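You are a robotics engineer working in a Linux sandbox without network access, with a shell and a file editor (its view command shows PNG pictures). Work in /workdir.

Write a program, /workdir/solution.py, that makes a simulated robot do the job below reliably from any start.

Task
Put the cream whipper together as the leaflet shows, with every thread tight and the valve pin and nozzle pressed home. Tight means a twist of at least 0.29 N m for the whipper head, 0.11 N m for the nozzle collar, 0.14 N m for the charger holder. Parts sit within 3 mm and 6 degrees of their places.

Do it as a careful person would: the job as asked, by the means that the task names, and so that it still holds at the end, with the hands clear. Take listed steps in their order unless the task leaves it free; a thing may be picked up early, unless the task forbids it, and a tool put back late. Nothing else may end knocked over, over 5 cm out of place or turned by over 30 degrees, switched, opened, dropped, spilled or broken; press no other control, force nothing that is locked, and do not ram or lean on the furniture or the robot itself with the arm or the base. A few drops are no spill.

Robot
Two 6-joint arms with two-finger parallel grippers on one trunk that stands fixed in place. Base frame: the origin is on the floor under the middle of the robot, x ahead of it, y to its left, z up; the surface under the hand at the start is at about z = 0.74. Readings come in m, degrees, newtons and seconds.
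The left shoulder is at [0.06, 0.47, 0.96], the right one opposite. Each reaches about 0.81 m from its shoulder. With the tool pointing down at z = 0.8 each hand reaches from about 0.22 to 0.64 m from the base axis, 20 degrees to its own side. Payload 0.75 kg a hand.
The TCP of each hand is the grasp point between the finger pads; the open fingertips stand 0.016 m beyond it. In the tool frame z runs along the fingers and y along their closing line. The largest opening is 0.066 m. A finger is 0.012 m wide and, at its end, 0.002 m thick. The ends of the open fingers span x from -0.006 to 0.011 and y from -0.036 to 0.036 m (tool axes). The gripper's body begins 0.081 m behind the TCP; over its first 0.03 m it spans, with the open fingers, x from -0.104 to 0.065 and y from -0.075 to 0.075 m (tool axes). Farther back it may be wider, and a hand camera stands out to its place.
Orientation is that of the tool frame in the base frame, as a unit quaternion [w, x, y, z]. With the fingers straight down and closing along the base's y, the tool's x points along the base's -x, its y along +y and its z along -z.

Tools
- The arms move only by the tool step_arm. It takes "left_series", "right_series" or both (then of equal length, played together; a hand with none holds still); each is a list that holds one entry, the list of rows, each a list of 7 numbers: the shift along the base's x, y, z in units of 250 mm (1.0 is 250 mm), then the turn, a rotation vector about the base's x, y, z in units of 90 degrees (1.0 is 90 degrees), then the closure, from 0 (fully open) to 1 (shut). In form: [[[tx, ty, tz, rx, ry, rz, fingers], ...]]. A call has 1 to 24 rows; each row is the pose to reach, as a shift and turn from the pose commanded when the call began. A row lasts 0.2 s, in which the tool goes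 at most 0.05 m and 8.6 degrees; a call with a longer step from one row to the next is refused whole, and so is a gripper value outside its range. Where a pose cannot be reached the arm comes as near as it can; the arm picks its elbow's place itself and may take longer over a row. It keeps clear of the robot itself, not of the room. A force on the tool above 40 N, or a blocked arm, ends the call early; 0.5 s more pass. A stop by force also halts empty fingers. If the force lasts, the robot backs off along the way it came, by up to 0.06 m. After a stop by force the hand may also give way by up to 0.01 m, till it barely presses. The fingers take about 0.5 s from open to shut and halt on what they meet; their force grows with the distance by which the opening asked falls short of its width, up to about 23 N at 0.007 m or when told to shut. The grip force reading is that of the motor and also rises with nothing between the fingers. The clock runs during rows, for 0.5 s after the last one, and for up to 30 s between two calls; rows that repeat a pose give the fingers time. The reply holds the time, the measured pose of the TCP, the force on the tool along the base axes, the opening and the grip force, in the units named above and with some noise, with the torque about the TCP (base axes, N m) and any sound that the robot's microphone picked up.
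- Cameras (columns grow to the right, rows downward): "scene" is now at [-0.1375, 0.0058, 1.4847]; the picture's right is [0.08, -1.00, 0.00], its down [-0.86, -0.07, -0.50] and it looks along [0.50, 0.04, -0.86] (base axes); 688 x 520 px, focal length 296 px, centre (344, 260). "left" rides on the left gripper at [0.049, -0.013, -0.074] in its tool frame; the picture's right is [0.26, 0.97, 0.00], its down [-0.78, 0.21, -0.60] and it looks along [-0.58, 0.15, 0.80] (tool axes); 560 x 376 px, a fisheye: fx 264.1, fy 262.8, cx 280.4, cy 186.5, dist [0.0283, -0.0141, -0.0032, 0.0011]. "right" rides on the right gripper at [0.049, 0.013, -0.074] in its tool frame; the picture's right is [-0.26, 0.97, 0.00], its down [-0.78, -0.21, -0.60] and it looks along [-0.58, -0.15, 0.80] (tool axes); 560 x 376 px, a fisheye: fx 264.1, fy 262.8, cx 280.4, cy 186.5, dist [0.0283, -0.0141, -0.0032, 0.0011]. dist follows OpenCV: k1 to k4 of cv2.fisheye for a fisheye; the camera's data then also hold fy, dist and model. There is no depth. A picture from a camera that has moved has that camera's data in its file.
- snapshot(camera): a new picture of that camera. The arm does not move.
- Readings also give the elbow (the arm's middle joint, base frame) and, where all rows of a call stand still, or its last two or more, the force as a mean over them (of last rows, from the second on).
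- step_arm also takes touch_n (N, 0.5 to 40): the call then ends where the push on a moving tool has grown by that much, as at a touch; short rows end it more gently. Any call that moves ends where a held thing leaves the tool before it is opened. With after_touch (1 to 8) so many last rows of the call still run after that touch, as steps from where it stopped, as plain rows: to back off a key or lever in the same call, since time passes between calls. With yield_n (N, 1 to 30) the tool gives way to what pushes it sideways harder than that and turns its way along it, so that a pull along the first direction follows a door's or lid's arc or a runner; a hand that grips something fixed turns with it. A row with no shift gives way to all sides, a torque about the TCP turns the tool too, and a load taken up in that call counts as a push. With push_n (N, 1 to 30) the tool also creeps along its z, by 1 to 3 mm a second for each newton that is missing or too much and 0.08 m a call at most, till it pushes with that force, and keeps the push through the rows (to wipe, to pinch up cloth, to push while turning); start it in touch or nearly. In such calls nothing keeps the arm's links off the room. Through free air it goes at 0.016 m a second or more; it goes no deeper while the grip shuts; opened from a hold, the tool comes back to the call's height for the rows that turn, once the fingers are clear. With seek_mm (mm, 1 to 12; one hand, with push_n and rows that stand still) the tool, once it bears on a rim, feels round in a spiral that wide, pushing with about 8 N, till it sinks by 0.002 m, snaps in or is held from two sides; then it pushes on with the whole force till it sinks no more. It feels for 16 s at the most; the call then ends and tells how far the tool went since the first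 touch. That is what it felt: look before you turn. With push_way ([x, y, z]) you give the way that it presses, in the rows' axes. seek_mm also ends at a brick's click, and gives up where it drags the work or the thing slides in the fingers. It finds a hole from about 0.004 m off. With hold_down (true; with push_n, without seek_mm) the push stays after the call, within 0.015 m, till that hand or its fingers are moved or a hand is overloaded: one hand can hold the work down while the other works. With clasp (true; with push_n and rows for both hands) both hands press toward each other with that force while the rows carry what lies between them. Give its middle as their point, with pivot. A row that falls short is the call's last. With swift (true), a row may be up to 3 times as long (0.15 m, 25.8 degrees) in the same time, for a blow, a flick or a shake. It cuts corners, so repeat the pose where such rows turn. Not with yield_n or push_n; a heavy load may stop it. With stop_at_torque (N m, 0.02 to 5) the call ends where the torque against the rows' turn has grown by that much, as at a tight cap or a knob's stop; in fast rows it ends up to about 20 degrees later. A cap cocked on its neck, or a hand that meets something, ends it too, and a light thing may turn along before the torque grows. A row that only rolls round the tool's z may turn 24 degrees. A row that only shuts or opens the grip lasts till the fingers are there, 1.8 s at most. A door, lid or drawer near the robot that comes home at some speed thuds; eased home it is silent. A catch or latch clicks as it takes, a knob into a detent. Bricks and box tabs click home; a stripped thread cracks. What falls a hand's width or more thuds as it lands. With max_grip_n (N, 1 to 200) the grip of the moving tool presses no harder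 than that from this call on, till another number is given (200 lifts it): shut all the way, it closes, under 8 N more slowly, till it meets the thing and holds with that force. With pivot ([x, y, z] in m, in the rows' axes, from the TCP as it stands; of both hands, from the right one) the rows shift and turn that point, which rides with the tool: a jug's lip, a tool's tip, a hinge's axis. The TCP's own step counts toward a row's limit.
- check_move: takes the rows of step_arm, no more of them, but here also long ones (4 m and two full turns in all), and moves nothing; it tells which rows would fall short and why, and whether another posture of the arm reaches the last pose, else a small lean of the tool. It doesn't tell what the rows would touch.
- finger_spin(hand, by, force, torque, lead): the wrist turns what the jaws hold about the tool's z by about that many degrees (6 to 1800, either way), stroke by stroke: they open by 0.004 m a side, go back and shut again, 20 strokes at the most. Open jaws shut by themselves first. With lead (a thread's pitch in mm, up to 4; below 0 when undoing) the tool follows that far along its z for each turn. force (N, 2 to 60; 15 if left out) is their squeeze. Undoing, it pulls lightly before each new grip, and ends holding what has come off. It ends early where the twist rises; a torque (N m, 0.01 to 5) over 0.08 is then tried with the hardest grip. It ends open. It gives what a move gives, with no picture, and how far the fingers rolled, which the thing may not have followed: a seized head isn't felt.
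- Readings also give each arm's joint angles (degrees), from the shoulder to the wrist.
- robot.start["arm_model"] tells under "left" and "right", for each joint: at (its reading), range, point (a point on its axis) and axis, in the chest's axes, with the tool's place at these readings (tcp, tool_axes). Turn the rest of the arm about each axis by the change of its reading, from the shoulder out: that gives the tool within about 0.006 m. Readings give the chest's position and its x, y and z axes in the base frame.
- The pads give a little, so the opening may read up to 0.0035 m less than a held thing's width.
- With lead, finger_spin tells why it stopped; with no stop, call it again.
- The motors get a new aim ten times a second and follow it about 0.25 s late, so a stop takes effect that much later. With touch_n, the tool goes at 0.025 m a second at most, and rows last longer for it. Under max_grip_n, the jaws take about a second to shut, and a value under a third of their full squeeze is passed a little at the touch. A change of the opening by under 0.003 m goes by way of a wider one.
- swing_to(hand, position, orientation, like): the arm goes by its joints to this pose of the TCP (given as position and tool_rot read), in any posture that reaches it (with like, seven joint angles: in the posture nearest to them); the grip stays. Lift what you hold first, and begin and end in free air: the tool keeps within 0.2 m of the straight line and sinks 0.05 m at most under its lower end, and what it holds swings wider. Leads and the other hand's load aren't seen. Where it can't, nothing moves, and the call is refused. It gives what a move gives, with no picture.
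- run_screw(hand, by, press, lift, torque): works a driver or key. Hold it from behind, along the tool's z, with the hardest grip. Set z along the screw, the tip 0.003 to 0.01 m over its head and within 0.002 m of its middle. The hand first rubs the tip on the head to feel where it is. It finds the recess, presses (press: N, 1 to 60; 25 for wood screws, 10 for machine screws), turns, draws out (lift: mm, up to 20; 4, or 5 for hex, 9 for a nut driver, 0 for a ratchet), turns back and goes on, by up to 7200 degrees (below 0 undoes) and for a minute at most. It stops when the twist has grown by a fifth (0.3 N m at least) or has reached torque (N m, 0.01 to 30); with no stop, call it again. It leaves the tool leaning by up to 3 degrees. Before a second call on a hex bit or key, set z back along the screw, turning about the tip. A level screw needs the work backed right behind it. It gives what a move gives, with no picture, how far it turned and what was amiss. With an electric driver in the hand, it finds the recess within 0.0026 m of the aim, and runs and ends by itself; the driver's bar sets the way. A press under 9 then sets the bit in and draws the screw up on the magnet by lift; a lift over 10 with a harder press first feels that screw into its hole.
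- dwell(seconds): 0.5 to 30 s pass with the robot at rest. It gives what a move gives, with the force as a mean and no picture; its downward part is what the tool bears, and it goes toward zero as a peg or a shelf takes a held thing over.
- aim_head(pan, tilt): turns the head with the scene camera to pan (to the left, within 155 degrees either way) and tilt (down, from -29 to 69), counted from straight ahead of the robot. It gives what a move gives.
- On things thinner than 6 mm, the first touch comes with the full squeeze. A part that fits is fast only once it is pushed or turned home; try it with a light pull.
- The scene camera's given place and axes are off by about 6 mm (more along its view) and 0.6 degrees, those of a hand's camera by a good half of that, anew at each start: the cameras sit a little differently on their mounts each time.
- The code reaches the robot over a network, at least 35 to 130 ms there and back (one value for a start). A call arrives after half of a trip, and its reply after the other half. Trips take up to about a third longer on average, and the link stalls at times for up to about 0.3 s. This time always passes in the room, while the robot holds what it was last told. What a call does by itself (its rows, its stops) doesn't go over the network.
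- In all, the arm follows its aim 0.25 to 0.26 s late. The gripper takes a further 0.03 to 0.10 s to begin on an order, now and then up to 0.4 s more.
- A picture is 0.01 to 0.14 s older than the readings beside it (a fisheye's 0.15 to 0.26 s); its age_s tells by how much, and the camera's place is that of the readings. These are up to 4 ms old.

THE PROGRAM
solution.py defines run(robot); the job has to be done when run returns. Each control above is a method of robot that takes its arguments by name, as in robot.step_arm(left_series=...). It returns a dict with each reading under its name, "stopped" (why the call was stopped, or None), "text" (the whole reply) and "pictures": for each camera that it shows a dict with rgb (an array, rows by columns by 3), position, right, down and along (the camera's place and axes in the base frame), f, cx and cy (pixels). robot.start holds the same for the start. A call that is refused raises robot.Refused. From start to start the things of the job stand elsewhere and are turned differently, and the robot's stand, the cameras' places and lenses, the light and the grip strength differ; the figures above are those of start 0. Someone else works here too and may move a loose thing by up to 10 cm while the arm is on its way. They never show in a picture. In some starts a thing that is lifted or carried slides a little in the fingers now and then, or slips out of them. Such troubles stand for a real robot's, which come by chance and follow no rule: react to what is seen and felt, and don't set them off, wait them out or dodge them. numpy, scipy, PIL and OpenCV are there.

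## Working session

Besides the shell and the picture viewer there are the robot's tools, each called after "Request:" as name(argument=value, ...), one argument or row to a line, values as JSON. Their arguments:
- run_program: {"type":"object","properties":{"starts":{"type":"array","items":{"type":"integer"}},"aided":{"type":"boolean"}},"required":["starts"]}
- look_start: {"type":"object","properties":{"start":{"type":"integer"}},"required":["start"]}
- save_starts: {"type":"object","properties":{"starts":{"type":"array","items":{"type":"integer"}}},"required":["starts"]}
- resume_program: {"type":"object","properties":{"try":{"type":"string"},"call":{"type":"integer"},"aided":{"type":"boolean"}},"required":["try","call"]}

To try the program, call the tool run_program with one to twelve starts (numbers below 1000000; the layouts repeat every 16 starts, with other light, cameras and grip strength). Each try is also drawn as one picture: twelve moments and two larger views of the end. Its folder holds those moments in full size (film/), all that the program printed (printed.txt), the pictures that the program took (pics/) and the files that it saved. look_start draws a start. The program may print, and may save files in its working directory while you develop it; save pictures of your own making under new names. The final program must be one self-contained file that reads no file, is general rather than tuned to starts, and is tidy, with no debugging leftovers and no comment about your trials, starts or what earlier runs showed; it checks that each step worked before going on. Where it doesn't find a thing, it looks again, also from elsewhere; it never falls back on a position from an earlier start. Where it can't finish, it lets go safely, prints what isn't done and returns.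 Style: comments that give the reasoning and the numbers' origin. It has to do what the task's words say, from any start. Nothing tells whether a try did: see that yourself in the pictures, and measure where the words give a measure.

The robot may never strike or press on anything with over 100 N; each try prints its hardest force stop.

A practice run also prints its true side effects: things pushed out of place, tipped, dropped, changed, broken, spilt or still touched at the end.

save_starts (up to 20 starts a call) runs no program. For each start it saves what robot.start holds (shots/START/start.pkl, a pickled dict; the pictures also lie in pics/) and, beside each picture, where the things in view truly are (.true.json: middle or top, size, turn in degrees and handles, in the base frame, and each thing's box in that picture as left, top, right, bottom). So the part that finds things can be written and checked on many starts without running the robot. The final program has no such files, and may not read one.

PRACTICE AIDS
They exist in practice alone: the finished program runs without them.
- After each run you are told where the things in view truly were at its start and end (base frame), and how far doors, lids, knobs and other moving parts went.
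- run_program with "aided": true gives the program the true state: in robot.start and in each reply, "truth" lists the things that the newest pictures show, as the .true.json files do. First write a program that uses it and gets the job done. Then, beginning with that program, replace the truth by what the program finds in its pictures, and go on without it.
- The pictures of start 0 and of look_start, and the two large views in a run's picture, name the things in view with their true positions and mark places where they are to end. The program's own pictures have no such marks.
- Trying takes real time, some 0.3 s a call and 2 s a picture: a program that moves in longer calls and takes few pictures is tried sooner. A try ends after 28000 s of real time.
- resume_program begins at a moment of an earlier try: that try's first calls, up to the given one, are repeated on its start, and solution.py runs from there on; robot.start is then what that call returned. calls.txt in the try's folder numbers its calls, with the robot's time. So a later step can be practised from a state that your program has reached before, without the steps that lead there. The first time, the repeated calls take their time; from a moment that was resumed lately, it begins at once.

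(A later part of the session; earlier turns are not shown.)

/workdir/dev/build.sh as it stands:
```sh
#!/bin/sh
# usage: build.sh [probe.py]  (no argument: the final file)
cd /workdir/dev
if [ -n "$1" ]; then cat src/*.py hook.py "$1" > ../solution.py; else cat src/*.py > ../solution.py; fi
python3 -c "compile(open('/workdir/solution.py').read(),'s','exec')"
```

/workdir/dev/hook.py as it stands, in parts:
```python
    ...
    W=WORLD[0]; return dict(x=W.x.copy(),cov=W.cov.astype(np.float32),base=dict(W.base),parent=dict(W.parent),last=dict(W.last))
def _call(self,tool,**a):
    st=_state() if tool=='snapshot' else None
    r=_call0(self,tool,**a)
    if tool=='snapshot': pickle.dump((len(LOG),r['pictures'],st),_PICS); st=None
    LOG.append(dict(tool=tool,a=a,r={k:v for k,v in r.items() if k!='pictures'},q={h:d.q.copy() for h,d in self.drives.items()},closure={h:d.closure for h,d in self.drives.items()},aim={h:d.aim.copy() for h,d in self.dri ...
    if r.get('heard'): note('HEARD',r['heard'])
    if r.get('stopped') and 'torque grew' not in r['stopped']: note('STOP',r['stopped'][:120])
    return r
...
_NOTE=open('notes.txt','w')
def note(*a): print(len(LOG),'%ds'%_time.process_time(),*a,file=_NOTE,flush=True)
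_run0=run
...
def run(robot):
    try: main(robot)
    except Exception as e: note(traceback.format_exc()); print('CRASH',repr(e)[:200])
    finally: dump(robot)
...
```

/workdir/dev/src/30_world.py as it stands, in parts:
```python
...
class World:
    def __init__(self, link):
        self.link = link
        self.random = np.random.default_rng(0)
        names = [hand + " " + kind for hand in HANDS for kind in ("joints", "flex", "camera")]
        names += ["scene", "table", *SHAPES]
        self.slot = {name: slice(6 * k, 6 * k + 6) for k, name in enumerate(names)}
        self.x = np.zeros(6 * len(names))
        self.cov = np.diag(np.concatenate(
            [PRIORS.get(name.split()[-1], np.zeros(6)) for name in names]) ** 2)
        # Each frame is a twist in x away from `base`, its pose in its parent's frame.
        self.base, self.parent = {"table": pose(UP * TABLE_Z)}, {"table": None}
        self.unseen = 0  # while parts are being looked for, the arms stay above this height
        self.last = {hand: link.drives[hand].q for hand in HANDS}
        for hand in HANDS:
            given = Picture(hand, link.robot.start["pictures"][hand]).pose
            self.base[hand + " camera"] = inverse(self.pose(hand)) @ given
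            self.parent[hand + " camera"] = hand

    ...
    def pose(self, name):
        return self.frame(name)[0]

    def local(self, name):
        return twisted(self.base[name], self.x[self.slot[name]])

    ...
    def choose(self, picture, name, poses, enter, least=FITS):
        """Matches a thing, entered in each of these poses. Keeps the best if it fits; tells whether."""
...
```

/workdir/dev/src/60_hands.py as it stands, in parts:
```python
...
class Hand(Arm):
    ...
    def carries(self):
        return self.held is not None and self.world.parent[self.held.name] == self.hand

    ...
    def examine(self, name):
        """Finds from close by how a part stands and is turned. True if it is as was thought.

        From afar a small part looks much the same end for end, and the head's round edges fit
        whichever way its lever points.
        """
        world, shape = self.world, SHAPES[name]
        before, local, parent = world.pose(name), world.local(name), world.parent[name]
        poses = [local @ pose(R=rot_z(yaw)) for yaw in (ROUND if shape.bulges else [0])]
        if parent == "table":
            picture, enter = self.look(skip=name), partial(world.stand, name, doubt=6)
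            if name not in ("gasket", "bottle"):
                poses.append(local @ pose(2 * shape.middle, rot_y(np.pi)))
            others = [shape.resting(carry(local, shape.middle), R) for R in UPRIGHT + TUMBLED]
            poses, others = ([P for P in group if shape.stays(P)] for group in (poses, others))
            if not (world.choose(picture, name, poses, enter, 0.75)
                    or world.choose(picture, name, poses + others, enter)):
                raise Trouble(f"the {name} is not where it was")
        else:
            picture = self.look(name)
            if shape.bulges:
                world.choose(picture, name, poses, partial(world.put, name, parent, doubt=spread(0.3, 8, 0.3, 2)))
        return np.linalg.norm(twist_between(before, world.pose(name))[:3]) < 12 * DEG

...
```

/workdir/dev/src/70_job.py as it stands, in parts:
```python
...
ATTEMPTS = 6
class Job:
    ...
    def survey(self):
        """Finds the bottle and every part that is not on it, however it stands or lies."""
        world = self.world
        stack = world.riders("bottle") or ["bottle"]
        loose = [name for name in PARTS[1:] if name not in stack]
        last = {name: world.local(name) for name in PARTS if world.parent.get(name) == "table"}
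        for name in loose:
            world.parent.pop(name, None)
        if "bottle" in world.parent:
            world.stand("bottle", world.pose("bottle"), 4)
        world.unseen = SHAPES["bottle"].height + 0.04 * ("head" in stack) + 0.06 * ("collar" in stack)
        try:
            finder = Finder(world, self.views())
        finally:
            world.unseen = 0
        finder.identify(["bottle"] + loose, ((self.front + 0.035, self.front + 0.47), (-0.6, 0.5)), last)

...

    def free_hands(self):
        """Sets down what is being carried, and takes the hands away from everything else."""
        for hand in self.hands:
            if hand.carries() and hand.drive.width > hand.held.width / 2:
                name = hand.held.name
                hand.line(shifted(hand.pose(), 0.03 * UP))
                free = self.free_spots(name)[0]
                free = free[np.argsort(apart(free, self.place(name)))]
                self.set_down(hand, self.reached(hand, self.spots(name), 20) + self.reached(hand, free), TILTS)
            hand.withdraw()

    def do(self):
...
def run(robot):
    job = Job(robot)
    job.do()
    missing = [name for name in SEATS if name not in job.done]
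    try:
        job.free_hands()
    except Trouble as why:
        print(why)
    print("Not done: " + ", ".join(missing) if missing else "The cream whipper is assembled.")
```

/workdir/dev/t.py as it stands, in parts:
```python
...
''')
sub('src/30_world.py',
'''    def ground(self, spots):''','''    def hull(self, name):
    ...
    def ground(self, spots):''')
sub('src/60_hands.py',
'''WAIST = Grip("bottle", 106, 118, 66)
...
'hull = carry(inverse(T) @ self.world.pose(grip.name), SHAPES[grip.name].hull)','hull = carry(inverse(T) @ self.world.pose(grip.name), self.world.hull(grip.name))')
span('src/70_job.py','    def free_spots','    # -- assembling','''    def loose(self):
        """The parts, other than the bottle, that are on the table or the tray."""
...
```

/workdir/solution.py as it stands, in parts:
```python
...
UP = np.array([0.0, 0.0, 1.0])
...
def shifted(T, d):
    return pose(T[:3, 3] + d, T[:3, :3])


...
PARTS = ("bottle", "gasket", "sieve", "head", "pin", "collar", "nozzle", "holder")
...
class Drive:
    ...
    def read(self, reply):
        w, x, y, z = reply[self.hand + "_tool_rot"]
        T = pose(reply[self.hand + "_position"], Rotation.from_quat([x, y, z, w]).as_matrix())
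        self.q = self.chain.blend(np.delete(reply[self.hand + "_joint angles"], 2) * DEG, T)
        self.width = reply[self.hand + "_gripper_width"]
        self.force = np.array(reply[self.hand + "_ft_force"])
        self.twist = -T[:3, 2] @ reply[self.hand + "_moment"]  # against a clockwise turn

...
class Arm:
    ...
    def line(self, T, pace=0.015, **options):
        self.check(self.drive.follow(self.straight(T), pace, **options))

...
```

```bash
cd /workdir/dev; export OMP_NUM_THREADS=1 OPENBLAS_NUM_THREADS=1; ./build.sh; cat dry.py | head -120; (time python3 dry.py plain 0 0 1 2 3 4 5 6 7 > o1.txt 2>&1) & (time python3 dry.py plain 0 8 9 10 11 12 13 14 15 > o2.txt 2>&1); wait; tail -30 o1.txt o2.txt
```

```text
# kinematics-only dry run of the planning on saved layouts
exec(open('/workdir/dev/dbg.py').read())
import json,traceback
EV=[]; DK=[]
def _follow(s,path,*a,**k):
    s.q=np.array(path[-1]); EV.append(('m',s.hand,np.array(path)))
    for q in np.array(path)[::2]:
        _,j,T=s.chain.frames(q); P=np.vstack([carry(T,SKIN),T[:3,3],j[3]-[.02,0,.02]]); DK.append((P[:,::2]-DECK).max(1).min())
Drive.follow=_follow
def _swing(s,q): s.q=np.array(q)
Drive.swing=_swing
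Drive.bear=lambda s,*a:None
def _roll(s,a,*b,**k): s.q=s.q+np.eye(6)[5]*a
Drive.roll=_roll
def _grip(s,o,**k): s.width=max(o,.001)
Drive.grip=_grip
def _feel(s): s.drive.width=s.held.width
Hand.feel=_feel; Hand.look=lambda s,*a,**k:None; Hand.examine=lambda s,n:True
def _stroke(s,n,*a):
    s.right.drive.q[5]=145*DEG; s.world.base[n]=s.world.base[n]@pose(R=rot_z(s.world.random.uniform(0,6.28))); s.sink(n,.002); return s.height(n)<SEATS[n].home+1e-4
Job.stroke=_stroke; Job.tighten=lambda s,n:True; Job.survey=lambda s:None
def _press(s,n): s.sink(n,1)
Job.press=_press
OUT=[]
_rel=Job.relocate
def rel(s,n,sp): 
    r=_rel(s,n,sp); r and OUT.append(n[:3]+('I' if s.world.pose(n)[2,2]<-.9 else 'L' if s.world.pose(n)[2,2]<.9 else '')); return r
Job.relocate=rel
def truth(k): return pickle.load(open('/workdir/dev/truth.pkl','rb'))[k]
def setup(k,seed=0):
    st=pickle.load(open('/workdir/shots/%d/start.pkl'%k,'rb')); J=Job(types.SimpleNamespace(start=st)); W=J.world; T=truth(k); rng=np.random.default_rng(seed*100+k)
    for h in HANDS: W.x[W.slot[h+' joints']]=rng.normal(size=6)*[1,1,1,2.5,2,3]*DEG*(seed>0)
    W.put('tray','table',tpose('tray',T['tray'])@pose([0,0,-tpose('tray',T['tray'])[2,3]]),spread())
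    for n in ('leaflet',)+PARTS:
        t=T[n]
        P=tpose(n,t) if t['tilt']<45 or n=='leaflet' else SHAPES[n].resting(np.r_[t['centre'][:2],0],rot_z(t['yaw']*DEG-np.pi/2)@rot_y(np.pi/2))
        W.stand(n,P,0)
    J.front=[.249,.227,.271,.217,.221,.25,.259,.25,.26,.236,.25,.267,.243,.25,.226,.223][k]
    return J,rng
def scatter(J,rng,n,R,near=None,far=.1):
    W=J.world
    for _ in range(2000):
        c=(near if near is not None else W.pose(n)[:3,3])*[1,1,0]+np.r_[rng.uniform(-far,far,2),0]
        P=SHAPES[n].resting(c+UP*W.ground(c),R)
        pts=carry(W.pose('table')@P,SHAPES[n].hull); 
        if c[0]>J.front+.04 and Room(W,'left',W.riders(n)).distances(np.vstack([pts,pts.mean(0)])).min()>.008: W.stand(n,P,0); return
def go(J,hook=None):
    OUT.clear(); DK.clear(); t0=time.time(); J.left.park(); J.right.park()
    try:
        for n in SEATS:
            if hook: hook(n)
            J.mount(n)
            if n=='gasket': OUT.append(str(J.world.pose('bottle')[:2,3].round(2)))
        J.free_hands(); r='ok'
    except Trouble as e: r='FAIL %s %s bot %s: %s @ %s'%(n,J.world.pose(n)[:3,3].round(3),J.world.pose('bottle')[:2,3].round(3),e,' '.join(f.name for f in traceback.extract_tb(e.__traceback__)[1:]))
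    return '%s | %s | %.0fs deck %.0f'%(r,' '.join(OUT),time.time()-t0,min(DK)*1000)
if __name__=='__main__':
    mode,seed=sys.argv[1],int(sys.argv[2])
    for k in map(int,sys.argv[3:]):
        J,rng=setup(k,seed); tag=''; hook=None
        if mode=='move':
            for n in rng.choice(PARTS,2): scatter(J,rng,n,J.world.pose(n)[:3,:3])
        if mode=='bottle':
            who=PARTS[1+(k+seed)%7]; tag=who
            def hook(n):
                if n==who: scatter(J,rng,'bottle',J.world.pose('bottle')[:3,:3],far=.07)
        if mode=='drop':
            who=PARTS[(k+seed)%8]; R=[np.eye(3)] [0] if who=='gasket' else TUMBLED[0] if who=='head' or (who=='sieve' and rng.random()<.5) else TUMBLED[rng.integers(1,25)]; tag=who
            def hook(n):
                if n==who or (who=='bottle' and n=='gasket'): scatter(J,rng,who,R,J.world.pose('bottle')[:3,3],.16)
        print(k,tag,go(J,hook),flush=True)
real	2m12.170s
user	2m11.094s
sys	0m0.367s

real	2m24.260s
user	2m22.691s
sys	0m0.403s
tail: option used in invalid context -- 3
```

```bash
cd /workdir/dev; cat o1.txt o2.txt
```

```text
0  ok | bot gas [ 0.4  -0.15] sie hea pinL pin col hol | 26s deck 16
1  ok | gas [ 0.34 -0.13] sie hea col hol | 23s deck 14
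2  ok | bot gas [ 0.34 -0.15] sie col | 15s deck 14
3  ok | [ 0.31 -0.19] sie pin col noz hol | 12s deck 15
4  ok | bot gas [ 0.35 -0.18] col noz | 15s deck 15
5  ok | bot gas [ 0.32 -0.06] sie hea col noz noz hol hol | 23s deck 30
6  ok | gas [ 0.34 -0.12] sie col noz hol | 15s deck 20
7  ok | bot gas [ 0.32 -0.19] col hol | 13s deck 14
8  ok | bot gas gas [ 0.33 -0.19] sie hea hol | 13s deck 21
9  ok | bot gas [ 0.42 -0.14] sie hea pin | 14s deck 13
10  ok | gas [ 0.43 -0.15] sie hea pin col noz hol | 18s deck 27
11  ok | bot gas gas [ 0.34 -0.18] hol hea pinL pin noz | 18s deck 30
12  ok | bot gas [ 0.37 -0.14] hea | 15s deck 12
13  ok | gas [ 0.33 -0.08] sie hea hea pin noz hol | 23s deck 6
14  ok | bot gas [ 0.29 -0.2 ] sie hea col hol | 13s deck 13
15  ok | bot gas [ 0.37 -0.17] sie sie hea col hol | 16s deck 13
```

```bash
cd /workdir/dev; cat ed.py; python3 - <<'EOF'
exec(open('ed.py').read())
import re
def rep(f,a,b):
    s=open('src/'+f).read(); assert s.count(a)==1,(f,a,s.count(a)); open('src/'+f,'w').write(s.replace(a,b))
rep('30_world.py','''        self.unseen = 0  # while''','''        self.missed = set()  # the parts that a close look did not find where they were thought to be
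        self.unseen = 0  # while''')
rep('60_hands.py','''                    or world.choose(picture, name, poses + others, enter)):
                raise''','''                    or world.choose(picture, name, poses + others, enter)):
                world.missed.add(name)
                raise''')
rep('70_job.py','''        last = {name: world.local(name) for name in PARTS if world.parent.get(name) == "table"}
''','''        last = {name: world.local(name) for name in set(PARTS) - world.missed
                if world.parent.get(name) == "table"}
        world.missed.clear()
''')
rep('70_job.py','''    def free_hands(self):
        """Sets down what is being carried, and takes the hands away from everything else."""
        for hand in self.hands:
            if hand.carries() and hand.drive.width > hand.held.width / 2:
                name = hand.held.name
                hand.line(shifted(hand.pose(), 0.03 * UP))
''','''    def free_hands(self):
        """Sets down what is being carried, and takes the hands away from everything else.

        The left one goes first, so that the right one still steadies the bottle.
        """
        for hand in (self.left, self.right):
            if hand.carries() and hand.drive.width > hand.held.width / 2:
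                name = hand.held.name
                with suppress(Trouble):  # it may be as high as the arm goes
                    hand.line(shifted(hand.pose(), 0.03 * UP))
''')
rep('70_job.py','''    try:
        job.free_hands()
    except Trouble as why:
        print(why)
''','''    for _ in range(ATTEMPTS):
        try:
            job.free_hands()
            break
        except Trouble as why:
            print(why)
''')
s=open('hook.py').read()
s=s.replace('''def _call(self,tool,**a):
''','''_T00=_time.time(); LIMIT=115*60
class Late(BaseException): pass
def _call(self,tool,**a):
    if _time.time()-_T00>LIMIT: raise Late()
''').replace('''    except Exception as e: note(traceback''','''    except Late: note('LATE'); print('LATE')
    except Exception as e: note(traceback''').replace("'%ds'%_time.process_time()","'%ds %dm'%(_time.process_time(),(_time.time()-_T00)/60)")
open('hook.py','w').write(s)
EOF
cat e0.py; ./build.sh e0.py; tail -5 ../solution.py; grep -n "held w\|tighten" ../runs/025_start35/notes.txt; df -h /workdir | tail -1; du -sh ../runs
```

```text
def sub(p,*pairs):
    s=open(p).read()
    for a,b in zip(pairs[::2],pairs[1::2]):
        assert s.count(a)==1,(p,a,s.count(a)); s=s.replace(a,b)
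    open(p,'w').write(s)
def span(p,a,b,new):
    s=open(p).read(); i=s.index(a); j=s.index(b,i) if b else len(s); open(p,'w').write(s[:i]+new+s[j:])

wrap_(Job,'stroke',lambda s,*a:TW.clear(),lambda s,r,n,*a:note('  stroke',r,' '.join(TW),'F',s.right.drive.force,tstr(n).split('true')[-1]))
wrap_(Job,'tighten',lambda s,*a:TW.clear(),lambda s,r,n:note('  tighten',r,' '.join(TW)))
wrap_(Hand,'rewind',after=lambda s,r,a:note('  rewound w %.1f h %.1f'%(s.drive.width*1000,(inverse(s.world.pose(s.world.parent[s.held.name]))@s.world.pose(s.held.name))[2,3]*1000),(carry(inverse(s.pose()),carry(s.world.pose(s.held.name),s.held.middle))*1000).round(1)))
wrap_(Job,'press',after=lambda s,r,n:note('  pressed F',s.right.drive.force))

104:221 124s   held w 64.4 [0.9 0.3 4.4] bottle est[ 313 -193  816] t0 true[ 311 -191  816] t0 y28
123:286 143s   tighten True 80:-0.06 80:0.16 80:0.37 81:0.52 82:0.52 83:0.64 83:-0.03
208:455 186s   held w 64.4 [0.4 0.3 4.1] bottle est[ 310 -195  816] t0 true[ 308 -194  816] t0 y28
212:492 186s   tighten True -11:0.13 -10:0.12 -9:0.19 -7:0.15 -6:0.17 -5:0.22 -3:0.19 -1:0.25 -1:0.04
301:684 233s   held w 64.3 [0.3 0.1 4.2] bottle est[ 307 -197  816] t0 true[ 307 -194  816] t0 y23
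/dev/vda        252G  4.9G   77G   6% /
2.6G	../runs
```

```bash
cd /workdir; cp -r dev/src dev/src_028; free -m; (while true; do echo "$(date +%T) $(free -m | awk '/Mem/{print $3}') $(uptime | sed 's/.*load/load/')"; sleep 30; done > /workdir/dev/mem.txt 2>&1 &)
```

```text
               total        used        free      shared  buff/cache   available
Mem:            3987         340        3525          13         342        3646
Swap:              0           0           0
```

Request:
run_program(
  starts=[48,49,50,51,52,53,54,55,56,57,58,59],
  aided=true,
)

```text
start 48: the program ran to its end; ended at 2007 s after 1020 calls; force stops 0; side effects: none; picture: runs/028_start48/film.png
truly, at the start (base frame, m): whipper bottle middle [0.48, -0.129, 0.816], turned 88.0 degrees; neck gasket middle [0.418, 0.403, 0.744], turned 1.0 degrees; neck sieve middle [0.521, 0.286, 0.76], turned 78.0 degrees; whipper head middle [0.408, 0.238, 0.766], turned -89.0 degrees; valve pin middle [0.385, 0.015, 0.746], turned 5.0 degrees; nozzle collar middle [0.386, 0.087, 0.763], turned -143.0 degrees; piping nozzle middle [0.48, -0.049, 0.755], turned 19.0 degrees; charger holder middle [0.613, 0.21, 0.783], turned -116.0 degrees; cream whipper parts tray middle [0.46, 0.18, 0.749], turned -90.0 degrees
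truly, at the end (base frame, m): whipper bottle middle [0.405, -0.155, 0.816], turned 63.0 degrees; neck gasket middle [0.405, -0.156, 0.874], turned 138.0 degrees; whipper head middle [0.402, -0.153, 0.9], turned 43.0 degrees; nozzle collar middle [0.394, -0.165, 0.93], turned -97.0 degrees; piping nozzle middle [0.394, -0.165, 0.955], turned 19.0 degrees; charger holder middle [0.416, -0.144, 0.954], turned 7.0 degrees
head: the head is not in the grip
collar: the collar is not where it was
collar: the collar is not where it was
The cream whipper is assembled.

start 49: the program ran to its end; ended at 1325 s after 718 calls; force stops 0; side effects: none; picture: runs/028_start49/film.png
truly, at the start (base frame, m): whipper bottle middle [0.341, -0.13, 0.816], turned 74.0 degrees; neck gasket middle [0.368, 0.174, 0.748], turned 97.0 degrees; neck sieve middle [0.458, 0.22, 0.76], turned -56.0 degrees; whipper head middle [0.441, 0.036, 0.766], turned -134.0 degrees; valve pin middle [0.263, 0.008, 0.751], turned 65.0 degrees; nozzle collar middle [0.539, 0.224, 0.76], turned -19.0 degrees; piping nozzle middle [0.479, -0.192, 0.755], turned -83.0 degrees; charger holder middle [0.281, 0.103, 0.783], turned 51.0 degrees; cream whipper parts tray middle [0.41, 0.13, 0.749], turned -90.0 degrees; cream whipper leaflet middle [0.645, -0.07, 0.873], turned -85.0 degrees
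truly, at the end (base frame, m): whipper bottle middle [0.344, -0.136, 0.816], turned 72.0 degrees; neck gasket middle [0.345, -0.136, 0.874], turned 49.0 degrees; whipper head middle [0.341, -0.137, 0.9], turned 113.0 degrees; nozzle collar middle [0.349, -0.149, 0.93], turned -115.0 degrees; piping nozzle middle [0.349, -0.149, 0.954], turned -70.0 degrees; charger holder middle [0.337, -0.121, 0.954], turned -150.0 degrees
The cream whipper is assembled.

start 50: the program ran to its end; ended at 545 s after 207 calls; force stops 0; side effects: whipper bottle on the floor; picture: runs/028_start50/film.png
truly, at the start (base frame, m): whipper bottle middle [0.453, -0.29, 0.816], turned -126.0 degrees; neck gasket middle [0.42, 0.11, 0.748], turned -90.0 degrees; neck sieve middle [0.518, 0.109, 0.76], turned -111.0 degrees; whipper head middle [0.521, -0.178, 0.762], turned -94.0 degrees; valve pin middle [0.295, 0.031, 0.751], turned -149.0 degrees; nozzle collar middle [0.299, 0.077, 0.76], turned 152.0 degrees; piping nozzle middle [0.328, -0.25, 0.755], turned -131.0 degrees; charger holder middle [0.439, -0.166, 0.783], turned -174.0 degrees; cream whipper parts tray middle [0.46, 0.03, 0.749], turned -90.0 degrees
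truly, at the end (base frame, m): neck gasket middle [0.42, 0.11, 0.748], turned -90.0 degrees; neck sieve middle [0.518, 0.109, 0.76], turned -111.0 degrees; whipper head middle [0.521, -0.178, 0.762], turned -94.0 degrees; valve pin middle [0.295, 0.031, 0.751], turned -149.0 degrees; nozzle collar middle [0.299, 0.077, 0.76], turned 152.0 degrees; piping nozzle middle [0.328, -0.251, 0.755], turned -127.0 degrees; charger holder middle [0.439, -0.166, 0.783], turned -174.0 degrees
gasket: the right arm was stopped: stopped in row 11 (right hand): the held thing left the tool; the commanded pose is now the measured one
gasket: not found: bottle
gasket: not found: bottle
gasket: not found: bottle
gasket: not found: bottle
gasket: not found: bottle
Not done: gasket, sieve, head, pin, collar, nozzle, holder

start 51: the program ran to its end; ended at 1331 s after 686 calls; force stops 0; side effects: none; picture: runs/028_start51/film.png
truly, at the start (base frame, m): whipper bottle middle [0.311, -0.193, 0.816], turned 60.0 degrees; neck gasket middle [0.43, -0.039, 0.748], turned 94.0 degrees; neck sieve middle [0.36, 0.099, 0.76], turned -112.0 degrees; whipper head middle [0.434, -0.238, 0.762], turned -94.0 degrees; valve pin middle [0.587, 0.055, 0.751], turned -45.0 degrees; nozzle collar middle [0.52, 0.21, 0.76], turned -7.0 degrees; piping nozzle middle [0.436, 0.091, 0.759], turned 125.0 degrees; charger holder middle [0.308, 0.177, 0.783], turned 145.0 degrees; cream whipper parts tray middle [0.41, 0.03, 0.749], turned -90.0 degrees
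truly, at the end (base frame, m): whipper bottle middle [0.306, -0.198, 0.816], turned 44.0 degrees; neck gasket middle [0.307, -0.198, 0.874], turned 80.0 degrees; whipper head middle [0.304, -0.197, 0.9], turned 68.0 degrees; nozzle collar middle [0.301, -0.211, 0.93], turned 88.0 degrees; piping nozzle middle [0.301, -0.211, 0.954], turned 156.0 degrees; charger holder middle [0.312, -0.183, 0.954], turned -4.0 degrees
The cream whipper is assembled.

start 52: the program ran to its end; ended at 1446 s after 723 calls; force stops 0; side effects: none; picture: runs/028_start52/film.png
truly, at the start (base frame, m): whipper bottle middle [0.467, -0.193, 0.816], turned 86.0 degrees; neck gasket middle [0.356, 0.18, 0.748], turned 170.0 degrees; neck sieve middle [0.499, -0.057, 0.756], turned 41.0 degrees; whipper head middle [0.339, -0.043, 0.762], turned 108.0 degrees; valve pin middle [0.309, 0.018, 0.751], turned -54.0 degrees; nozzle collar middle [0.432, 0.319, 0.76], turned 149.0 degrees; piping nozzle middle [0.428, 0.197, 0.759], turned 180.0 degrees; charger holder middle [0.459, -0.126, 0.783], turned 147.0 degrees; cream whipper parts tray middle [0.417, 0.134, 0.749], turned -91.0 degrees; cream whipper leaflet middle [0.665, -0.061, 0.873], turned -93.0 degrees
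truly, at the end (base frame, m): whipper bottle middle [0.343, -0.186, 0.816], turned 68.0 degrees; neck gasket middle [0.343, -0.186, 0.874], turned 110.0 degrees; whipper head middle [0.345, -0.188, 0.9], turned -141.0 degrees; nozzle collar middle [0.354, -0.177, 0.93], turned 13.0 degrees; piping nozzle middle [0.354, -0.177, 0.954], turned 166.0 degrees; charger holder middle [0.33, -0.196, 0.954], turned 29.0 degrees
The cream whipper is assembled.

start 53: the program ran to its end; ended at 1506 s after 779 calls; force stops 0; side effects: none; picture: runs/028_start53/film.png
truly, at the start (base frame, m): whipper bottle middle [0.438, -0.112, 0.816], turned 180.0 degrees; neck gasket middle [0.37, 0.21, 0.748], turned -90.0 degrees; neck sieve middle [0.294, 0.31, 0.756], turned -98.0 degrees; whipper head middle [0.444, 0.079, 0.766], turned 17.0 degrees; valve pin middle [0.451, -0.18, 0.751], turned 107.0 degrees; nozzle collar middle [0.346, -0.149, 0.76], turned 161.0 degrees; piping nozzle middle [0.479, 0.009, 0.759], turned 71.0 degrees; charger holder middle [0.519, 0.241, 0.783], turned -92.0 degrees; cream whipper parts tray middle [0.41, 0.13, 0.749], turned -90.0 degrees; cream whipper leaflet middle [0.636, -0.044, 0.873], turned -93.0 degrees
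truly, at the end (base frame, m): whipper bottle middle [0.287, -0.044, 0.816], turned -176.0 degrees; neck gasket middle [0.288, -0.044, 0.874], turned -8.0 degrees; whipper head middle [0.285, -0.046, 0.9], turned 138.0 degrees; nozzle collar middle [0.298, -0.053, 0.93], turned -14.0 degrees; piping nozzle middle [0.484, 0.018, 0.759], turned 77.0 degrees; charger holder middle [0.519, 0.241, 0.783], turned -92.0 degrees
nozzle: the fingers do not get round the nozzle
nozzle: the nozzle is not in the grip
nozzle: the nozzle is not in the grip
nozzle: the nozzle is not in the grip
nozzle: the nozzle is not in the grip
nozzle: the nozzle is not in the grip
Not done: nozzle, holder

start 54: the program ran to its end; ended at 1703 s after 881 calls; force stops 0; side effects: none; picture: runs/028_start54/film.png
truly, at the start (base frame, m): whipper bottle middle [0.335, -0.122, 0.816], turned 12.0 degrees; neck gasket middle [0.44, 0.277, 0.748], turned 146.0 degrees; neck sieve middle [0.628, 0.253, 0.756], turned -177.0 degrees; whipper head middle [0.442, -0.08, 0.762], turned -13.0 degrees; valve pin middle [0.468, -0.14, 0.751], turned 4.0 degrees; nozzle collar middle [0.544, -0.061, 0.76], turned 75.0 degrees; piping nozzle middle [0.499, 0.177, 0.759], turned 38.0 degrees; charger holder middle [0.433, 0.364, 0.783], turned -95.0 degrees; cream whipper parts tray middle [0.46, 0.18, 0.749], turned -90.0 degrees; cream whipper leaflet middle [0.693, -0.036, 0.873], turned -91.0 degrees
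truly, at the end (base frame, m): whipper bottle middle [0.329, -0.102, 0.816], turned 36.0 degrees; neck gasket middle [0.329, -0.102, 0.874], turned 125.0 degrees; whipper head middle [0.327, -0.105, 0.9], turned 154.0 degrees; piping nozzle middle [0.341, -0.109, 0.954], turned -11.0 degrees; charger holder middle [0.314, -0.095, 0.954], turned 7.0 degrees
head: the head is not home
collar: the collar is not where it was
The cream whipper is assembled.

start 55: the program ran to its end; ended at 1218 s after 635 calls; force stops 0; side effects: none; picture: runs/028_start55/film.png
truly, at the start (base frame, m): whipper bottle middle [0.316, -0.14, 0.816], turned -7.0 degrees; neck gasket middle [0.29, 0.281, 0.744], turned 24.0 degrees; neck sieve middle [0.308, 0.116, 0.76], turned 172.0 degrees; whipper head middle [0.436, -0.113, 0.762], turned -43.0 degrees; valve pin middle [0.297, -0.063, 0.751], turned 145.0 degrees; nozzle collar middle [0.502, 0.145, 0.76], turned -128.0 degrees; piping nozzle middle [0.364, -0.07, 0.755], turned -19.0 degrees; charger holder middle [0.379, 0.273, 0.783], turned -11.0 degrees; cream whipper parts tray middle [0.36, 0.08, 0.749], turned -90.0 degrees; cream whipper leaflet middle [0.614, -0.146, 0.873], turned -85.0 degrees
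truly, at the end (base frame, m): whipper bottle middle [0.314, -0.182, 0.816], turned -32.0 degrees; neck gasket middle [0.315, -0.182, 0.874], turned -83.0 degrees; whipper head middle [0.311, -0.182, 0.9], turned 94.0 degrees; valve pin middle [0.299, -0.065, 0.751], turned 147.0 degrees; nozzle collar middle [0.502, 0.145, 0.76], turned -128.0 degrees; piping nozzle middle [0.432, -0.143, 0.755], turned -20.0 degrees; charger holder middle [0.379, 0.273, 0.783], turned -11.0 degrees
gasket: the gasket is not where it was
pin: the pin is not in the grip
pin: neither hand can move the pin
pin: neither hand can move the pin
pin: neither hand can move the pin
pin: neither hand can move the pin
pin: neither hand can move the pin
Not done: pin, collar, nozzle, holder

start 56: the program ran to its end; ended at 1650 s after 823 calls; force stops 0; side effects: none; picture: runs/028_start56/film.png
truly, at the start (base frame, m): whipper bottle middle [0.363, -0.199, 0.816], turned 92.0 degrees; neck gasket middle [0.517, 0.265, 0.744], turned -133.0 degrees; neck sieve middle [0.342, 0.265, 0.756], turned 106.0 degrees; whipper head middle [0.515, -0.01, 0.766], turned -62.0 degrees; valve pin middle [0.356, -0.112, 0.751], turned -158.0 degrees; nozzle collar middle [0.446, -0.234, 0.76], turned 47.0 degrees; piping nozzle middle [0.399, -0.012, 0.759], turned -23.0 degrees; charger holder middle [0.519, -0.108, 0.783], turned 166.0 degrees; cream whipper parts tray middle [0.46, 0.08, 0.749], turned -90.0 degrees
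truly, at the end (base frame, m): whipper bottle middle [0.328, -0.191, 0.816], turned 85.0 degrees; neck gasket middle [0.329, -0.19, 0.874], turned 25.0 degrees; whipper head middle [0.33, -0.188, 0.9], turned -39.0 degrees; valve pin middle [0.303, -0.052, 0.746], turned 12.0 degrees; nozzle collar middle [0.446, -0.234, 0.76], turned 47.0 degrees; piping nozzle middle [0.399, -0.012, 0.759], turned -23.0 degrees; charger holder middle [0.519, -0.108, 0.783], turned 166.0 degrees
gasket: the gasket is not where it was
pin: the head is not where it was
pin: the right hand cannot get at the pin
pin: the head is not where it was
pin: the head is not where it was
pin: the right arm cannot go straight there
pin: the head is not where it was
Not done: pin, collar, nozzle, holder

start 57: the program ran to its end; ended at 1552 s after 800 calls; force stops 0; side effects: none; picture: runs/028_start57/film.png
truly, at the start (base frame, m): whipper bottle middle [0.44, -0.109, 0.816], turned 158.0 degrees; neck gasket middle [0.37, 0.21, 0.748], turned -90.0 degrees; neck sieve middle [0.545, 0.302, 0.756], turned 174.0 degrees; whipper head middle [0.454, 0.073, 0.766], turned -169.0 degrees; nozzle collar middle [0.263, -0.107, 0.76], turned -176.0 degrees; piping nozzle middle [0.305, -0.087, 0.755], turned 93.0 degrees; charger holder middle [0.311, -0.137, 0.783], turned 103.0 degrees; cream whipper leaflet middle [0.644, -0.138, 0.873], turned -86.0 degrees; cream whipper parts tray middle [0.41, 0.13, 0.749], turned -90.0 degrees
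truly, at the end (base frame, m): whipper bottle middle [0.409, -0.125, 0.816], turned 106.0 degrees; neck gasket middle [0.409, -0.126, 0.874], turned 123.0 degrees; whipper head middle [0.407, -0.123, 0.9], turned 32.0 degrees; nozzle collar middle [0.397, -0.133, 0.93], turned -173.0 degrees; piping nozzle middle [0.397, -0.133, 0.955], turned 50.0 degrees; charger holder middle [0.422, -0.117, 0.954], turned -107.0 degrees
pin: the pin is not home
The cream whipper is assembled.

start 58: the program ran to its end; ended at 1670 s after 867 calls; force stops 0; side effects: none; picture: runs/028_start58/film.png
truly, at the start (base frame, m): whipper bottle middle [0.43, -0.15, 0.816], turned 11.0 degrees; neck gasket middle [0.504, 0.249, 0.748], turned 83.0 degrees; neck sieve middle [0.309, 0.319, 0.756], turned 36.0 degrees; whipper head middle [0.488, 0.105, 0.766], turned -90.0 degrees; valve pin middle [0.587, 0.188, 0.751], turned 115.0 degrees; nozzle collar middle [0.423, 0.073, 0.763], turned -17.0 degrees; piping nozzle middle [0.625, 0.192, 0.755], turned -132.0 degrees; charger holder middle [0.54, 0.004, 0.783], turned 58.0 degrees; cream whipper parts tray middle [0.46, 0.18, 0.749], turned -90.0 degrees
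truly, at the end (base frame, m): whipper bottle middle [0.411, -0.139, 0.816], turned -32.0 degrees; neck gasket middle [0.412, -0.139, 0.874], turned -34.0 degrees; whipper head middle [0.41, -0.136, 0.9], turned 26.0 degrees; nozzle collar middle [0.399, -0.145, 0.93], turned 34.0 degrees; piping nozzle middle [0.399, -0.145, 0.954], turned 159.0 degrees; charger holder middle [0.426, -0.132, 0.954], turned -161.0 degrees
collar: the collar is not where it was
collar: the collar is not where it was
The cream whipper is assembled.

start 59: the program ran to its end; ended at 1559 s after 819 calls; force stops 0; side effects: none; picture: runs/028_start59/film.png
truly, at the start (base frame, m): whipper bottle middle [0.442, -0.071, 0.816], turned 127.0 degrees; neck gasket middle [0.537, 0.313, 0.744], turned 143.0 degrees; neck sieve middle [0.537, -0.079, 0.756], turned 9.0 degrees; whipper head middle [0.495, 0.124, 0.766], turned -172.0 degrees; valve pin middle [0.337, 0.221, 0.746], turned -91.0 degrees; nozzle collar middle [0.474, -0.244, 0.76], turned -17.0 degrees; piping nozzle middle [0.305, 0.298, 0.755], turned -66.0 degrees; charger holder middle [0.35, -0.056, 0.783], turned 16.0 degrees; cream whipper parts tray middle [0.46, 0.13, 0.749], turned -90.0 degrees; cream whipper leaflet middle [0.693, -0.155, 0.873], turned -92.0 degrees
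truly, at the end (base frame, m): whipper bottle middle [0.331, -0.19, 0.816], turned 112.0 degrees; neck gasket middle [0.331, -0.19, 0.874], turned 72.0 degrees; whipper head middle [0.334, -0.188, 0.9], turned -45.0 degrees; nozzle collar middle [0.322, -0.18, 0.93], turned 92.0 degrees; piping nozzle middle [0.322, -0.18, 0.954], turned -112.0 degrees; charger holder middle [0.343, -0.201, 0.954], turned 167.0 degrees
pin: the pin is not where it was
The cream whipper is assembled.
```

```bash
cd /workdir; pkill -f "dev/mem.txt"; pkill -f "sleep 30"; awk '{print $2}' dev/mem.txt | sort -n | tail -1; awk 'NR%15==0' dev/mem.txt; for s in 48 49 50 51 52 53 54 55 56 57 58 59; do echo "--- $s: $(tail -1 runs/028_start$s/notes.txt | cut -c1-30)"; grep -h "TROUBLE\|STOP\|HEARD" runs/028_start$s/notes.txt | cut -c1-190; done
```

```text
2917
03:10:52 2137 load average: 5.96, 6.49, 3.75
03:18:24 2172 load average: 3.17, 4.75, 4.01
03:25:55 2203 load average: 1.25, 2.47, 3.21
03:33:25 2033 load average: 0.83, 1.17, 2.29
03:40:56 2064 load average: 1.05, 1.22, 1.86
03:48:26 1931 load average: 0.43, 0.82, 1.42
03:55:57 1760 load average: 0.53, 0.64, 1.09
04:03:27 1169 load average: 0.01, 0.19, 0.70
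04:10:57 398 load average: 0.02, 0.08, 0.44
--- 48: 1014 254s 65m DONE holder h 34
272 103s 14m TROUBLE the head is not in the grip @ mount fetch shift relocate lift feel
580 198s 37m TROUBLE the collar is not where it was @ mount fetch shift relocate take examine
616 210s 38m TROUBLE the collar is not where it was @ mount fetch shift relocate take examine
848 239s 52m HEARD snap
--- 49: 712 142s 51m DONE holder h 35.
359 107s 26m HEARD snap
561 127s 40m HEARD snap
--- 50: 203 642s 23m TROUBLE not found
41 38s 4m HEARD thud
41 38s 4m STOP stopped in row 11 (right hand): the held thing left the tool; the commanded pose is now the measured one
41 38s 4m TROUBLE the right arm was stopped: stopped in row 11 (right hand): the held thing left the tool; the commanded pose is now the measured one @ arrange relocate set_down put_down bri
42 38s 4m HEARD thud, thud
75 165s 8m TROUBLE not found: bottle @ survey identify
107 292s 12m TROUBLE not found: bottle @ survey identify
139 424s 16m TROUBLE not found: bottle @ survey identify
171 548s 20m TROUBLE not found: bottle @ survey identify
203 642s 23m TROUBLE not found: bottle @ survey identify
--- 51: 680 130s 51m DONE holder h 35.
309 95s 24m HEARD snap
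515 115s 38m HEARD snap
--- 52: 717 155s 55m DONE holder h 31.
374 120s 28m HEARD snap
587 143s 43m HEARD snap
--- 53: 773 194s 50m TROUBLE the nozzl
407 135s 30m HEARD snap
554 151s 42m TROUBLE the fingers do not get round the nozzle @ mount fetch shift relocate take
603 162s 44m TROUBLE the nozzle is not in the grip @ fetch shift relocate take shut feel
645 170s 46m TROUBLE the nozzle is not in the grip @ fetch shift relocate take shut feel
687 179s 47m TROUBLE the nozzle is not in the grip @ fetch shift relocate take shut feel
728 186s 48m TROUBLE the nozzle is not in the grip @ fetch shift relocate take shut feel
773 194s 50m TROUBLE the nozzle is not in the grip @ fetch shift relocate take shut feel
--- 54: 875 173s 64m DONE holder h 34.
324 94s 27m TROUBLE the head is not home @ _run_code mount
469 125s 37m HEARD snap
501 132s 38m TROUBLE the collar is not where it was @ mount fetch shift relocate set_down put_down examine
715 158s 51m HEARD snap
--- 55: 631 208s 41m TROUBLE neither h
52 37s 4m TROUBLE the gasket is not where it was @ mount fetch shift relocate take examine
415 139s 31m TROUBLE the pin is not in the grip @ fetch shift relocate take shut feel
503 174s 35m TROUBLE neither hand can move the pin @ mount fetch shift
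535 182s 36m TROUBLE neither hand can move the pin @ mount fetch shift
567 190s 38m TROUBLE neither hand can move the pin @ mount fetch shift
599 199s 39m TROUBLE neither hand can move the pin @ mount fetch shift
631 208s 41m TROUBLE neither hand can move the pin @ mount fetch shift
--- 56: 819 294s 47m   choose True [0.
55 40s 4m TROUBLE the gasket is not where it was @ mount fetch shift relocate take examine
410 155s 30m TROUBLE the head is not where it was @ mount insert look
571 233s 38m TROUBLE the right hand cannot get at the pin @ mount fetch
615 244s 40m TROUBLE the head is not where it was @ mount insert look
720 267s 44m TROUBLE the head is not where it was @ mount insert look
734 275s 45m TROUBLE the right arm cannot go straight there @ free_hands set_down put_down let_go line straight
807 291s 47m TROUBLE the head is not where it was @ mount insert look
--- 57: 793 183s 59m DONE holder h 30.
416 140s 30m HEARD snap
421 141s 30m TROUBLE the pin is not home @ _run_code mount
607 169s 44m HEARD snap
--- 58: 861 190s 58m DONE holder h 33.
398 120s 28m HEARD snap
410 125s 29m TROUBLE the collar is not where it was @ fetch shift relocate take look
448 138s 31m TROUBLE the collar is not where it was @ mount fetch shift relocate take examine
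709 176s 47m HEARD snap
--- 59: 813 179s 58m DONE holder h 33.
375 121s 28m TROUBLE the pin is not where it was @ mount fetch shift relocate take examine
508 149s 33m HEARD snap
677 169s 46m HEARD snap
```

```bash
cd /workdir; grep -H "tighten" runs/028_start*/notes.txt | sed 's/runs.028_start//; s/.notes.txt//' | cut -c1-260; ls runs/028_start49
```

```text
48:476 169s 31m   tighten True 82:-0.10 82:0.06 82:0.23 83:0.46 84:0.52 86:0.58 86:0.02
48:795 233s 50m   tighten True -9:0.04 -9:0.20 -7:0.14 -6:0.21 -5:0.17 -3:0.21 -2:0.21 0:0.24 0:0.07
48:1001 252s 64m   tighten True 39:0.00 39:0.23 41:0.24 42:0.22 44:0.22 45:0.24 47:0.32 47:-0.08
49:315 98s 23m   tighten True 32:-0.05 32:0.18 32:0.40 33:0.47 34:0.54 35:0.57 35:0.11
49:508 120s 36m   tighten True -13:-0.02 -13:0.21 -12:0.28 -10:0.21 -10:0.11
49:699 141s 50m   tighten True 31:0.05 32:0.25 33:0.26 34:0.26 34:0.07
51:247 79s 20m   tighten True 74:-0.09 74:0.21 74:0.41 75:0.47 76:0.53 77:0.57 77:0.07
51:437 106s 34m   tighten True -20:0.11 -19:0.14 -18:0.19 -16:0.16 -15:0.14 -13:0.21 -12:0.26 -11:0.21 -11:0.05
51:664 128s 49m   tighten True 43:0.06 43:0.18 45:0.22 46:0.17 48:0.22 49:0.23 51:0.24 52:0.25 54:0.26 55:0.29 54:0.04
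52:276 93s 23m   tighten True 82:0.13 82:0.25 82:0.39 83:0.52 85:0.49 87:0.50 87:0.04
52:514 132s 40m   tighten True -14:0.10 -13:0.08 -11:0.13 -10:0.15 -8:0.18 -7:0.18 -5:0.19 -4:0.24 -3:0.24 -3:0.10
52:701 154s 54m   tighten True 42:0.05 43:0.21 44:0.18 45:0.22 47:0.25 49:0.28 50:0.27 50:0.01
53:302 116s 25m   tighten True 136:-0.10 136:0.15 137:0.29 138:0.28 141:0.23 142:0.14 144:0.13 145:0.23 146:0.40 147:0.39 148:0.46 149:0.50 151:0.53 152:0.55 152:0.10
53:511 148s 40m   tighten True -6:0.15 -5:0.18 -4:0.19 -2:0.18 -1:0.17 0:0.24 1:0.20 2:0.19 2:0.08
54:311 88s 26m   tighten True -149:-0.10 -149:0.18 -149:0.41 -149:0.56 -148:0.56 -148:0.11
54:419 114s 34m   tighten True -81:-0.15 -81:0.03 -81:0.28 -80:0.38 -79:0.38 -78:0.51 -77:0.56 -75:0.51 -75:0.11
54:634 148s 48m   tighten True -10:0.17 -10:0.21 -8:0.19 -6:0.25 -6:0.07
54:860 171s 62m   tighten True 39:0.04 39:0.23 41:0.25 42:0.21 44:0.27 45:0.25 46:0.30 46:0.00
55:391 120s 29m   tighten True -125:0.08 -124:0.31 -124:0.37 -122:0.42 -121:0.44 -120:0.54 -119:0.59 -119:0.01
56:376 141s 27m   tighten True 130:-0.09 130:0.13 130:0.37 131:0.45 132:0.54 134:0.47 135:0.45 137:0.40 140:0.23 141:0.24 142:0.34 142:0.51 143:0.57 144:0.60 144:0.07
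57:317 108s 25m   tighten True 70:0.16 70:0.35 71:0.44 73:0.42 74:0.40 77:0.17 78:0.28 79:0.35 81:0.25 82:0.36 83:0.49 84:0.52 85:0.54 85:0.07
57:566 162s 42m   tighten True -16:0.12 -16:0.18 -14:0.19 -13:0.26 -13:0.03
57:745 181s 55m   tighten False 123:0.06 124:0.10 125:0.21 127:0.11 128:0.13 130:0.11 131:0.09 133:0.07 135:-0.06 137:-0.01 138:-0.00 139:0.01 141:0.04 142:0.07 143:0.11 145:0.11 146:0.12 147:0.14 149:0.18 150:0.19 152:0.15 153:0.20 155:0.20 155:0.07
57:780 182s 58m   tighten True -163:0.12 -162:0.24 -161:0.18 -159:0.18 -158:0.14 -156:0.16 -154:0.10 -153:0.14 -151:0.11 -150:0.10 -148:0.06 -147:0.05 -145:0.06 -143:-0.04 -142:-0.00 -140:0.03 -139:0.10 -138:0.14 -137:0.20 -136:0.26 -134:0.22 -133:0.24 -132:0.
58:328 105s 25m   tighten True 107:-0.06 107:0.14 107:0.37 108:0.51 109:0.57 110:0.62 110:-0.01
58:622 164s 44m   tighten True -7:0.06 -7:0.18 -5:0.16 -3:0.16 -3:0.22 -1:0.20 0:0.20 1:0.23 1:-0.03
58:848 188s 58m   tighten True 48:0.06 48:0.19 50:0.21 51:0.22 53:0.20 54:0.25 55:0.27 57:0.27 57:0.02
59:326 109s 24m   tighten True 128:-0.16 128:0.06 129:0.30 129:0.46 131:0.39 134:0.21 135:0.22 137:0.22 137:0.31 138:0.36 140:0.41 140:0.54 142:0.51 144:0.46 143:0.04
59:609 159s 43m   tighten True -16:0.15 -14:0.14 -13:0.21 -12:0.20 -10:0.20 -9:0.19 -8:0.21 -6:0.24 -6:0.09
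59:797 177s 56m   tighten True 47:0.02 47:0.21 49:0.19 51:0.22 51:0.22 53:0.26 54:0.26 56:0.28 56:-0.02
calls.txt
film
film.png
log.pkl
notes.txt
pics
pics.bin
printed.txt
solution.py
```

```bash
cd /workdir; awk '/===== holder/{f=1} f' runs/028_start57/notes.txt | grep -v "look\|choose" | cut -c1-420; echo; awk '/===== holder/{f=1} f' runs/028_start49/notes.txt | grep -v "look\|choose" | cut -c1-260
```

```text
612 169s 44m ===== holder
612 170s 44m take right holder [45.  0.]
621 174s 45m   taken w 24.2 miss [ 0.2  0.9 -0.9]
623 174s 45m   lifted [-0.9  0.9 80.2] axis [ 0.01 -0.01 -1.  ]
640 176s 45m   passes True [-0.2 -0.2 -3.9] F [-1.4 -1.7  0.4]
641 176s 45m   lowered left -3.3 F [9.4 8.4 0.8]
642 177s 45m   attach holder [15.7 -0.1 36.1] holder est[ 413 -128  958] t0 true[ 417 -118  961] t1 y-85
648 177s 46m   stroke False -74:0.10 15:0.05 105:0.06 145:0.07 F [0.2 0.3 2.3] [ 422 -117  960] t0 y-27
650 177s 46m hold
667 178s 47m   held w 64.7 [ 1.1 -0.2  4.6] bottle est[ 408 -136  815] t0 true[ 409 -125  816] t0 y105
676 179s 48m   rewound w 22.9 h 34.0 [-0.5  0.3 10.6]
682 179s 49m   stroke False -75:0.04 14:0.04 104:0.02 144:0.04 F [-4.2 -3.9 -0.2] [ 422 -116  959] t1 y84
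689 180s 49m   rewound w 24.2 h 35.2 [-1.  -1.9  7.8]
695 180s 50m   stroke False -75:0.06 14:-0.00 104:0.04 144:0.04 F [ 0.6 -0.1  4.2] [ 423 -115  957] t1 y137
702 180s 51m   rewound w 23.2 h 32.7 [-0.5 -0.8 10.3]
708 180s 52m   stroke False -75:0.03 14:0.02 104:0.04 145:0.03 F [-5.6 -4.   1. ] [ 423 -116  955] t0 y-170
715 181s 53m   rewound w 24.1 h 32.3 [-1.3 -1.4  9.5]
721 181s 54m   stroke True -74:0.02 15:0.07 104:0.02 123:-0.12 F [ 0.3 -0.2  1.3] [ 424 -115  954] t0 y-99
745 181s 55m   tighten False 123:0.06 124:0.10 125:0.21 127:0.11 128:0.13 130:0.11 131:0.09 133:0.07 135:-0.06 137:-0.01 138:-0.00 139:0.01 141:0.04 142:0.07 143:0.11 145:0.11 146:0.12 147:0.14 149:0.18 150:0.19 152:0.15 153:0.20 155:0.20 155:0.07
753 182s 56m   rewound w 23.6 h 30.4 [-0.1 -0.   9.3]
756 182s 56m   stroke True -163:-0.10 F [-1.2 -0.6  0.5] [ 423 -116  954] t0 y-103
780 182s 58m   tighten True -163:0.12 -162:0.24 -161:0.18 -159:0.18 -158:0.14 -156:0.16 -154:0.10 -153:0.14 -151:0.11 -150:0.10 -148:0.06 -147:0.05 -145:0.06 -143:-0.04 -142:-0.00 -140:0.03 -139:0.10 -138:0.14 -137:0.20 -136:0.26 -134:0.22 -133:0.24 -132:0.26 -132:0.07
793 183s 59m DONE holder h 30.7 holder est[ 421 -127  953] t0 true[ 422 -117  954] t0 y-107 | bottle est[ 408 -135  815] t0 true[ 409 -125  816] t0 y106

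566 127s 40m ===== holder
566 127s 40m relocate holder
566 128s 40m take right holder [ 75. -15.]
574 129s 41m   taken w 23.8 miss [1.7 0.5 0.6]
576 130s 41m   lifted [20.2  0.4 77.3] axis [-0.26 -0.   -0.97]
584 131s 41m   lowered left 0.7 F [1.2 2.5 5.9]
590 131s 41m relocated True holder est[272  41 783] t0 true[265  42 783] t0 y50
590 131s 41m take right holder [60.  0.]
602 133s 41m   taken w 23.3 miss [-0.6  0.  -0.7]
604 133s 41m   lifted [-0.8  0.2 80.9] axis [-0. -0. -1.]
616 135s 42m   passes True [ 0.6  0.1 -3. ] F [0.9 0.8 3.2]
617 135s 42m   lowered left -1.2 F [4.3 5.5 2.2]
618 136s 42m   attach holder [15.7  0.2 37.7] holder est[ 344 -121  959] t0 true[ 337 -120  961] t0 y-156
624 136s 43m   stroke False -71:0.05 18:0.01 108:0.03 145:0.05 F [ 1.8  2.3 12.3] [ 337 -120  959] t0 y-98
626 136s 43m hold
642 138s 44m   held w 64.2 [0.6 0.3 3.6] bottle est[ 351 -136  816] t0 true[ 343 -135  816] t0 y72
649 138s 44m   rewound w 24.2 h 38.1 [0.4 0.1 9. ]
655 138s 45m   stroke False -74:0.07 15:-0.00 104:0.05 145:0.00 F [-0.9 -1.   0. ] [ 339 -121  958] t1 y-51
662 139s 46m   rewound w 24.1 h 35.8 [-0.  -0.4  9.5]
668 139s 47m   stroke False -75:0.06 14:0.04 104:0.03 145:0.03 F [-4.2 -3.6 -0.3] [ 338 -121  957] t0 y1
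676 140s 48m   rewound w 23.2 h 34.7 [-0.7  0.6 11. ]
682 140s 49m   stroke False -75:0.02 14:0.08 105:0.06 144:0.03 F [1.6 1.1 9.7] [ 338 -121  955] t0 y50
689 140s 49m   rewound w 23.9 h 32.6 [ 0.3 -0.   9.3]
694 140s 50m   stroke True -74:0.05 15:0.05 31:-0.14 F [2.9 3.9 3.8] [ 337 -121  954] t0 y-147
699 141s 50m   tighten True 31:0.05 32:0.25 33:0.26 34:0.26 34:0.07
712 142s 51m DONE holder h 35.5 holder est[ 346 -122  957] t0 true[ 337 -121  954] t0 y-150 | bottle est[ 353 -137  816] t0 true[ 344 -136  816] t0 y72
```

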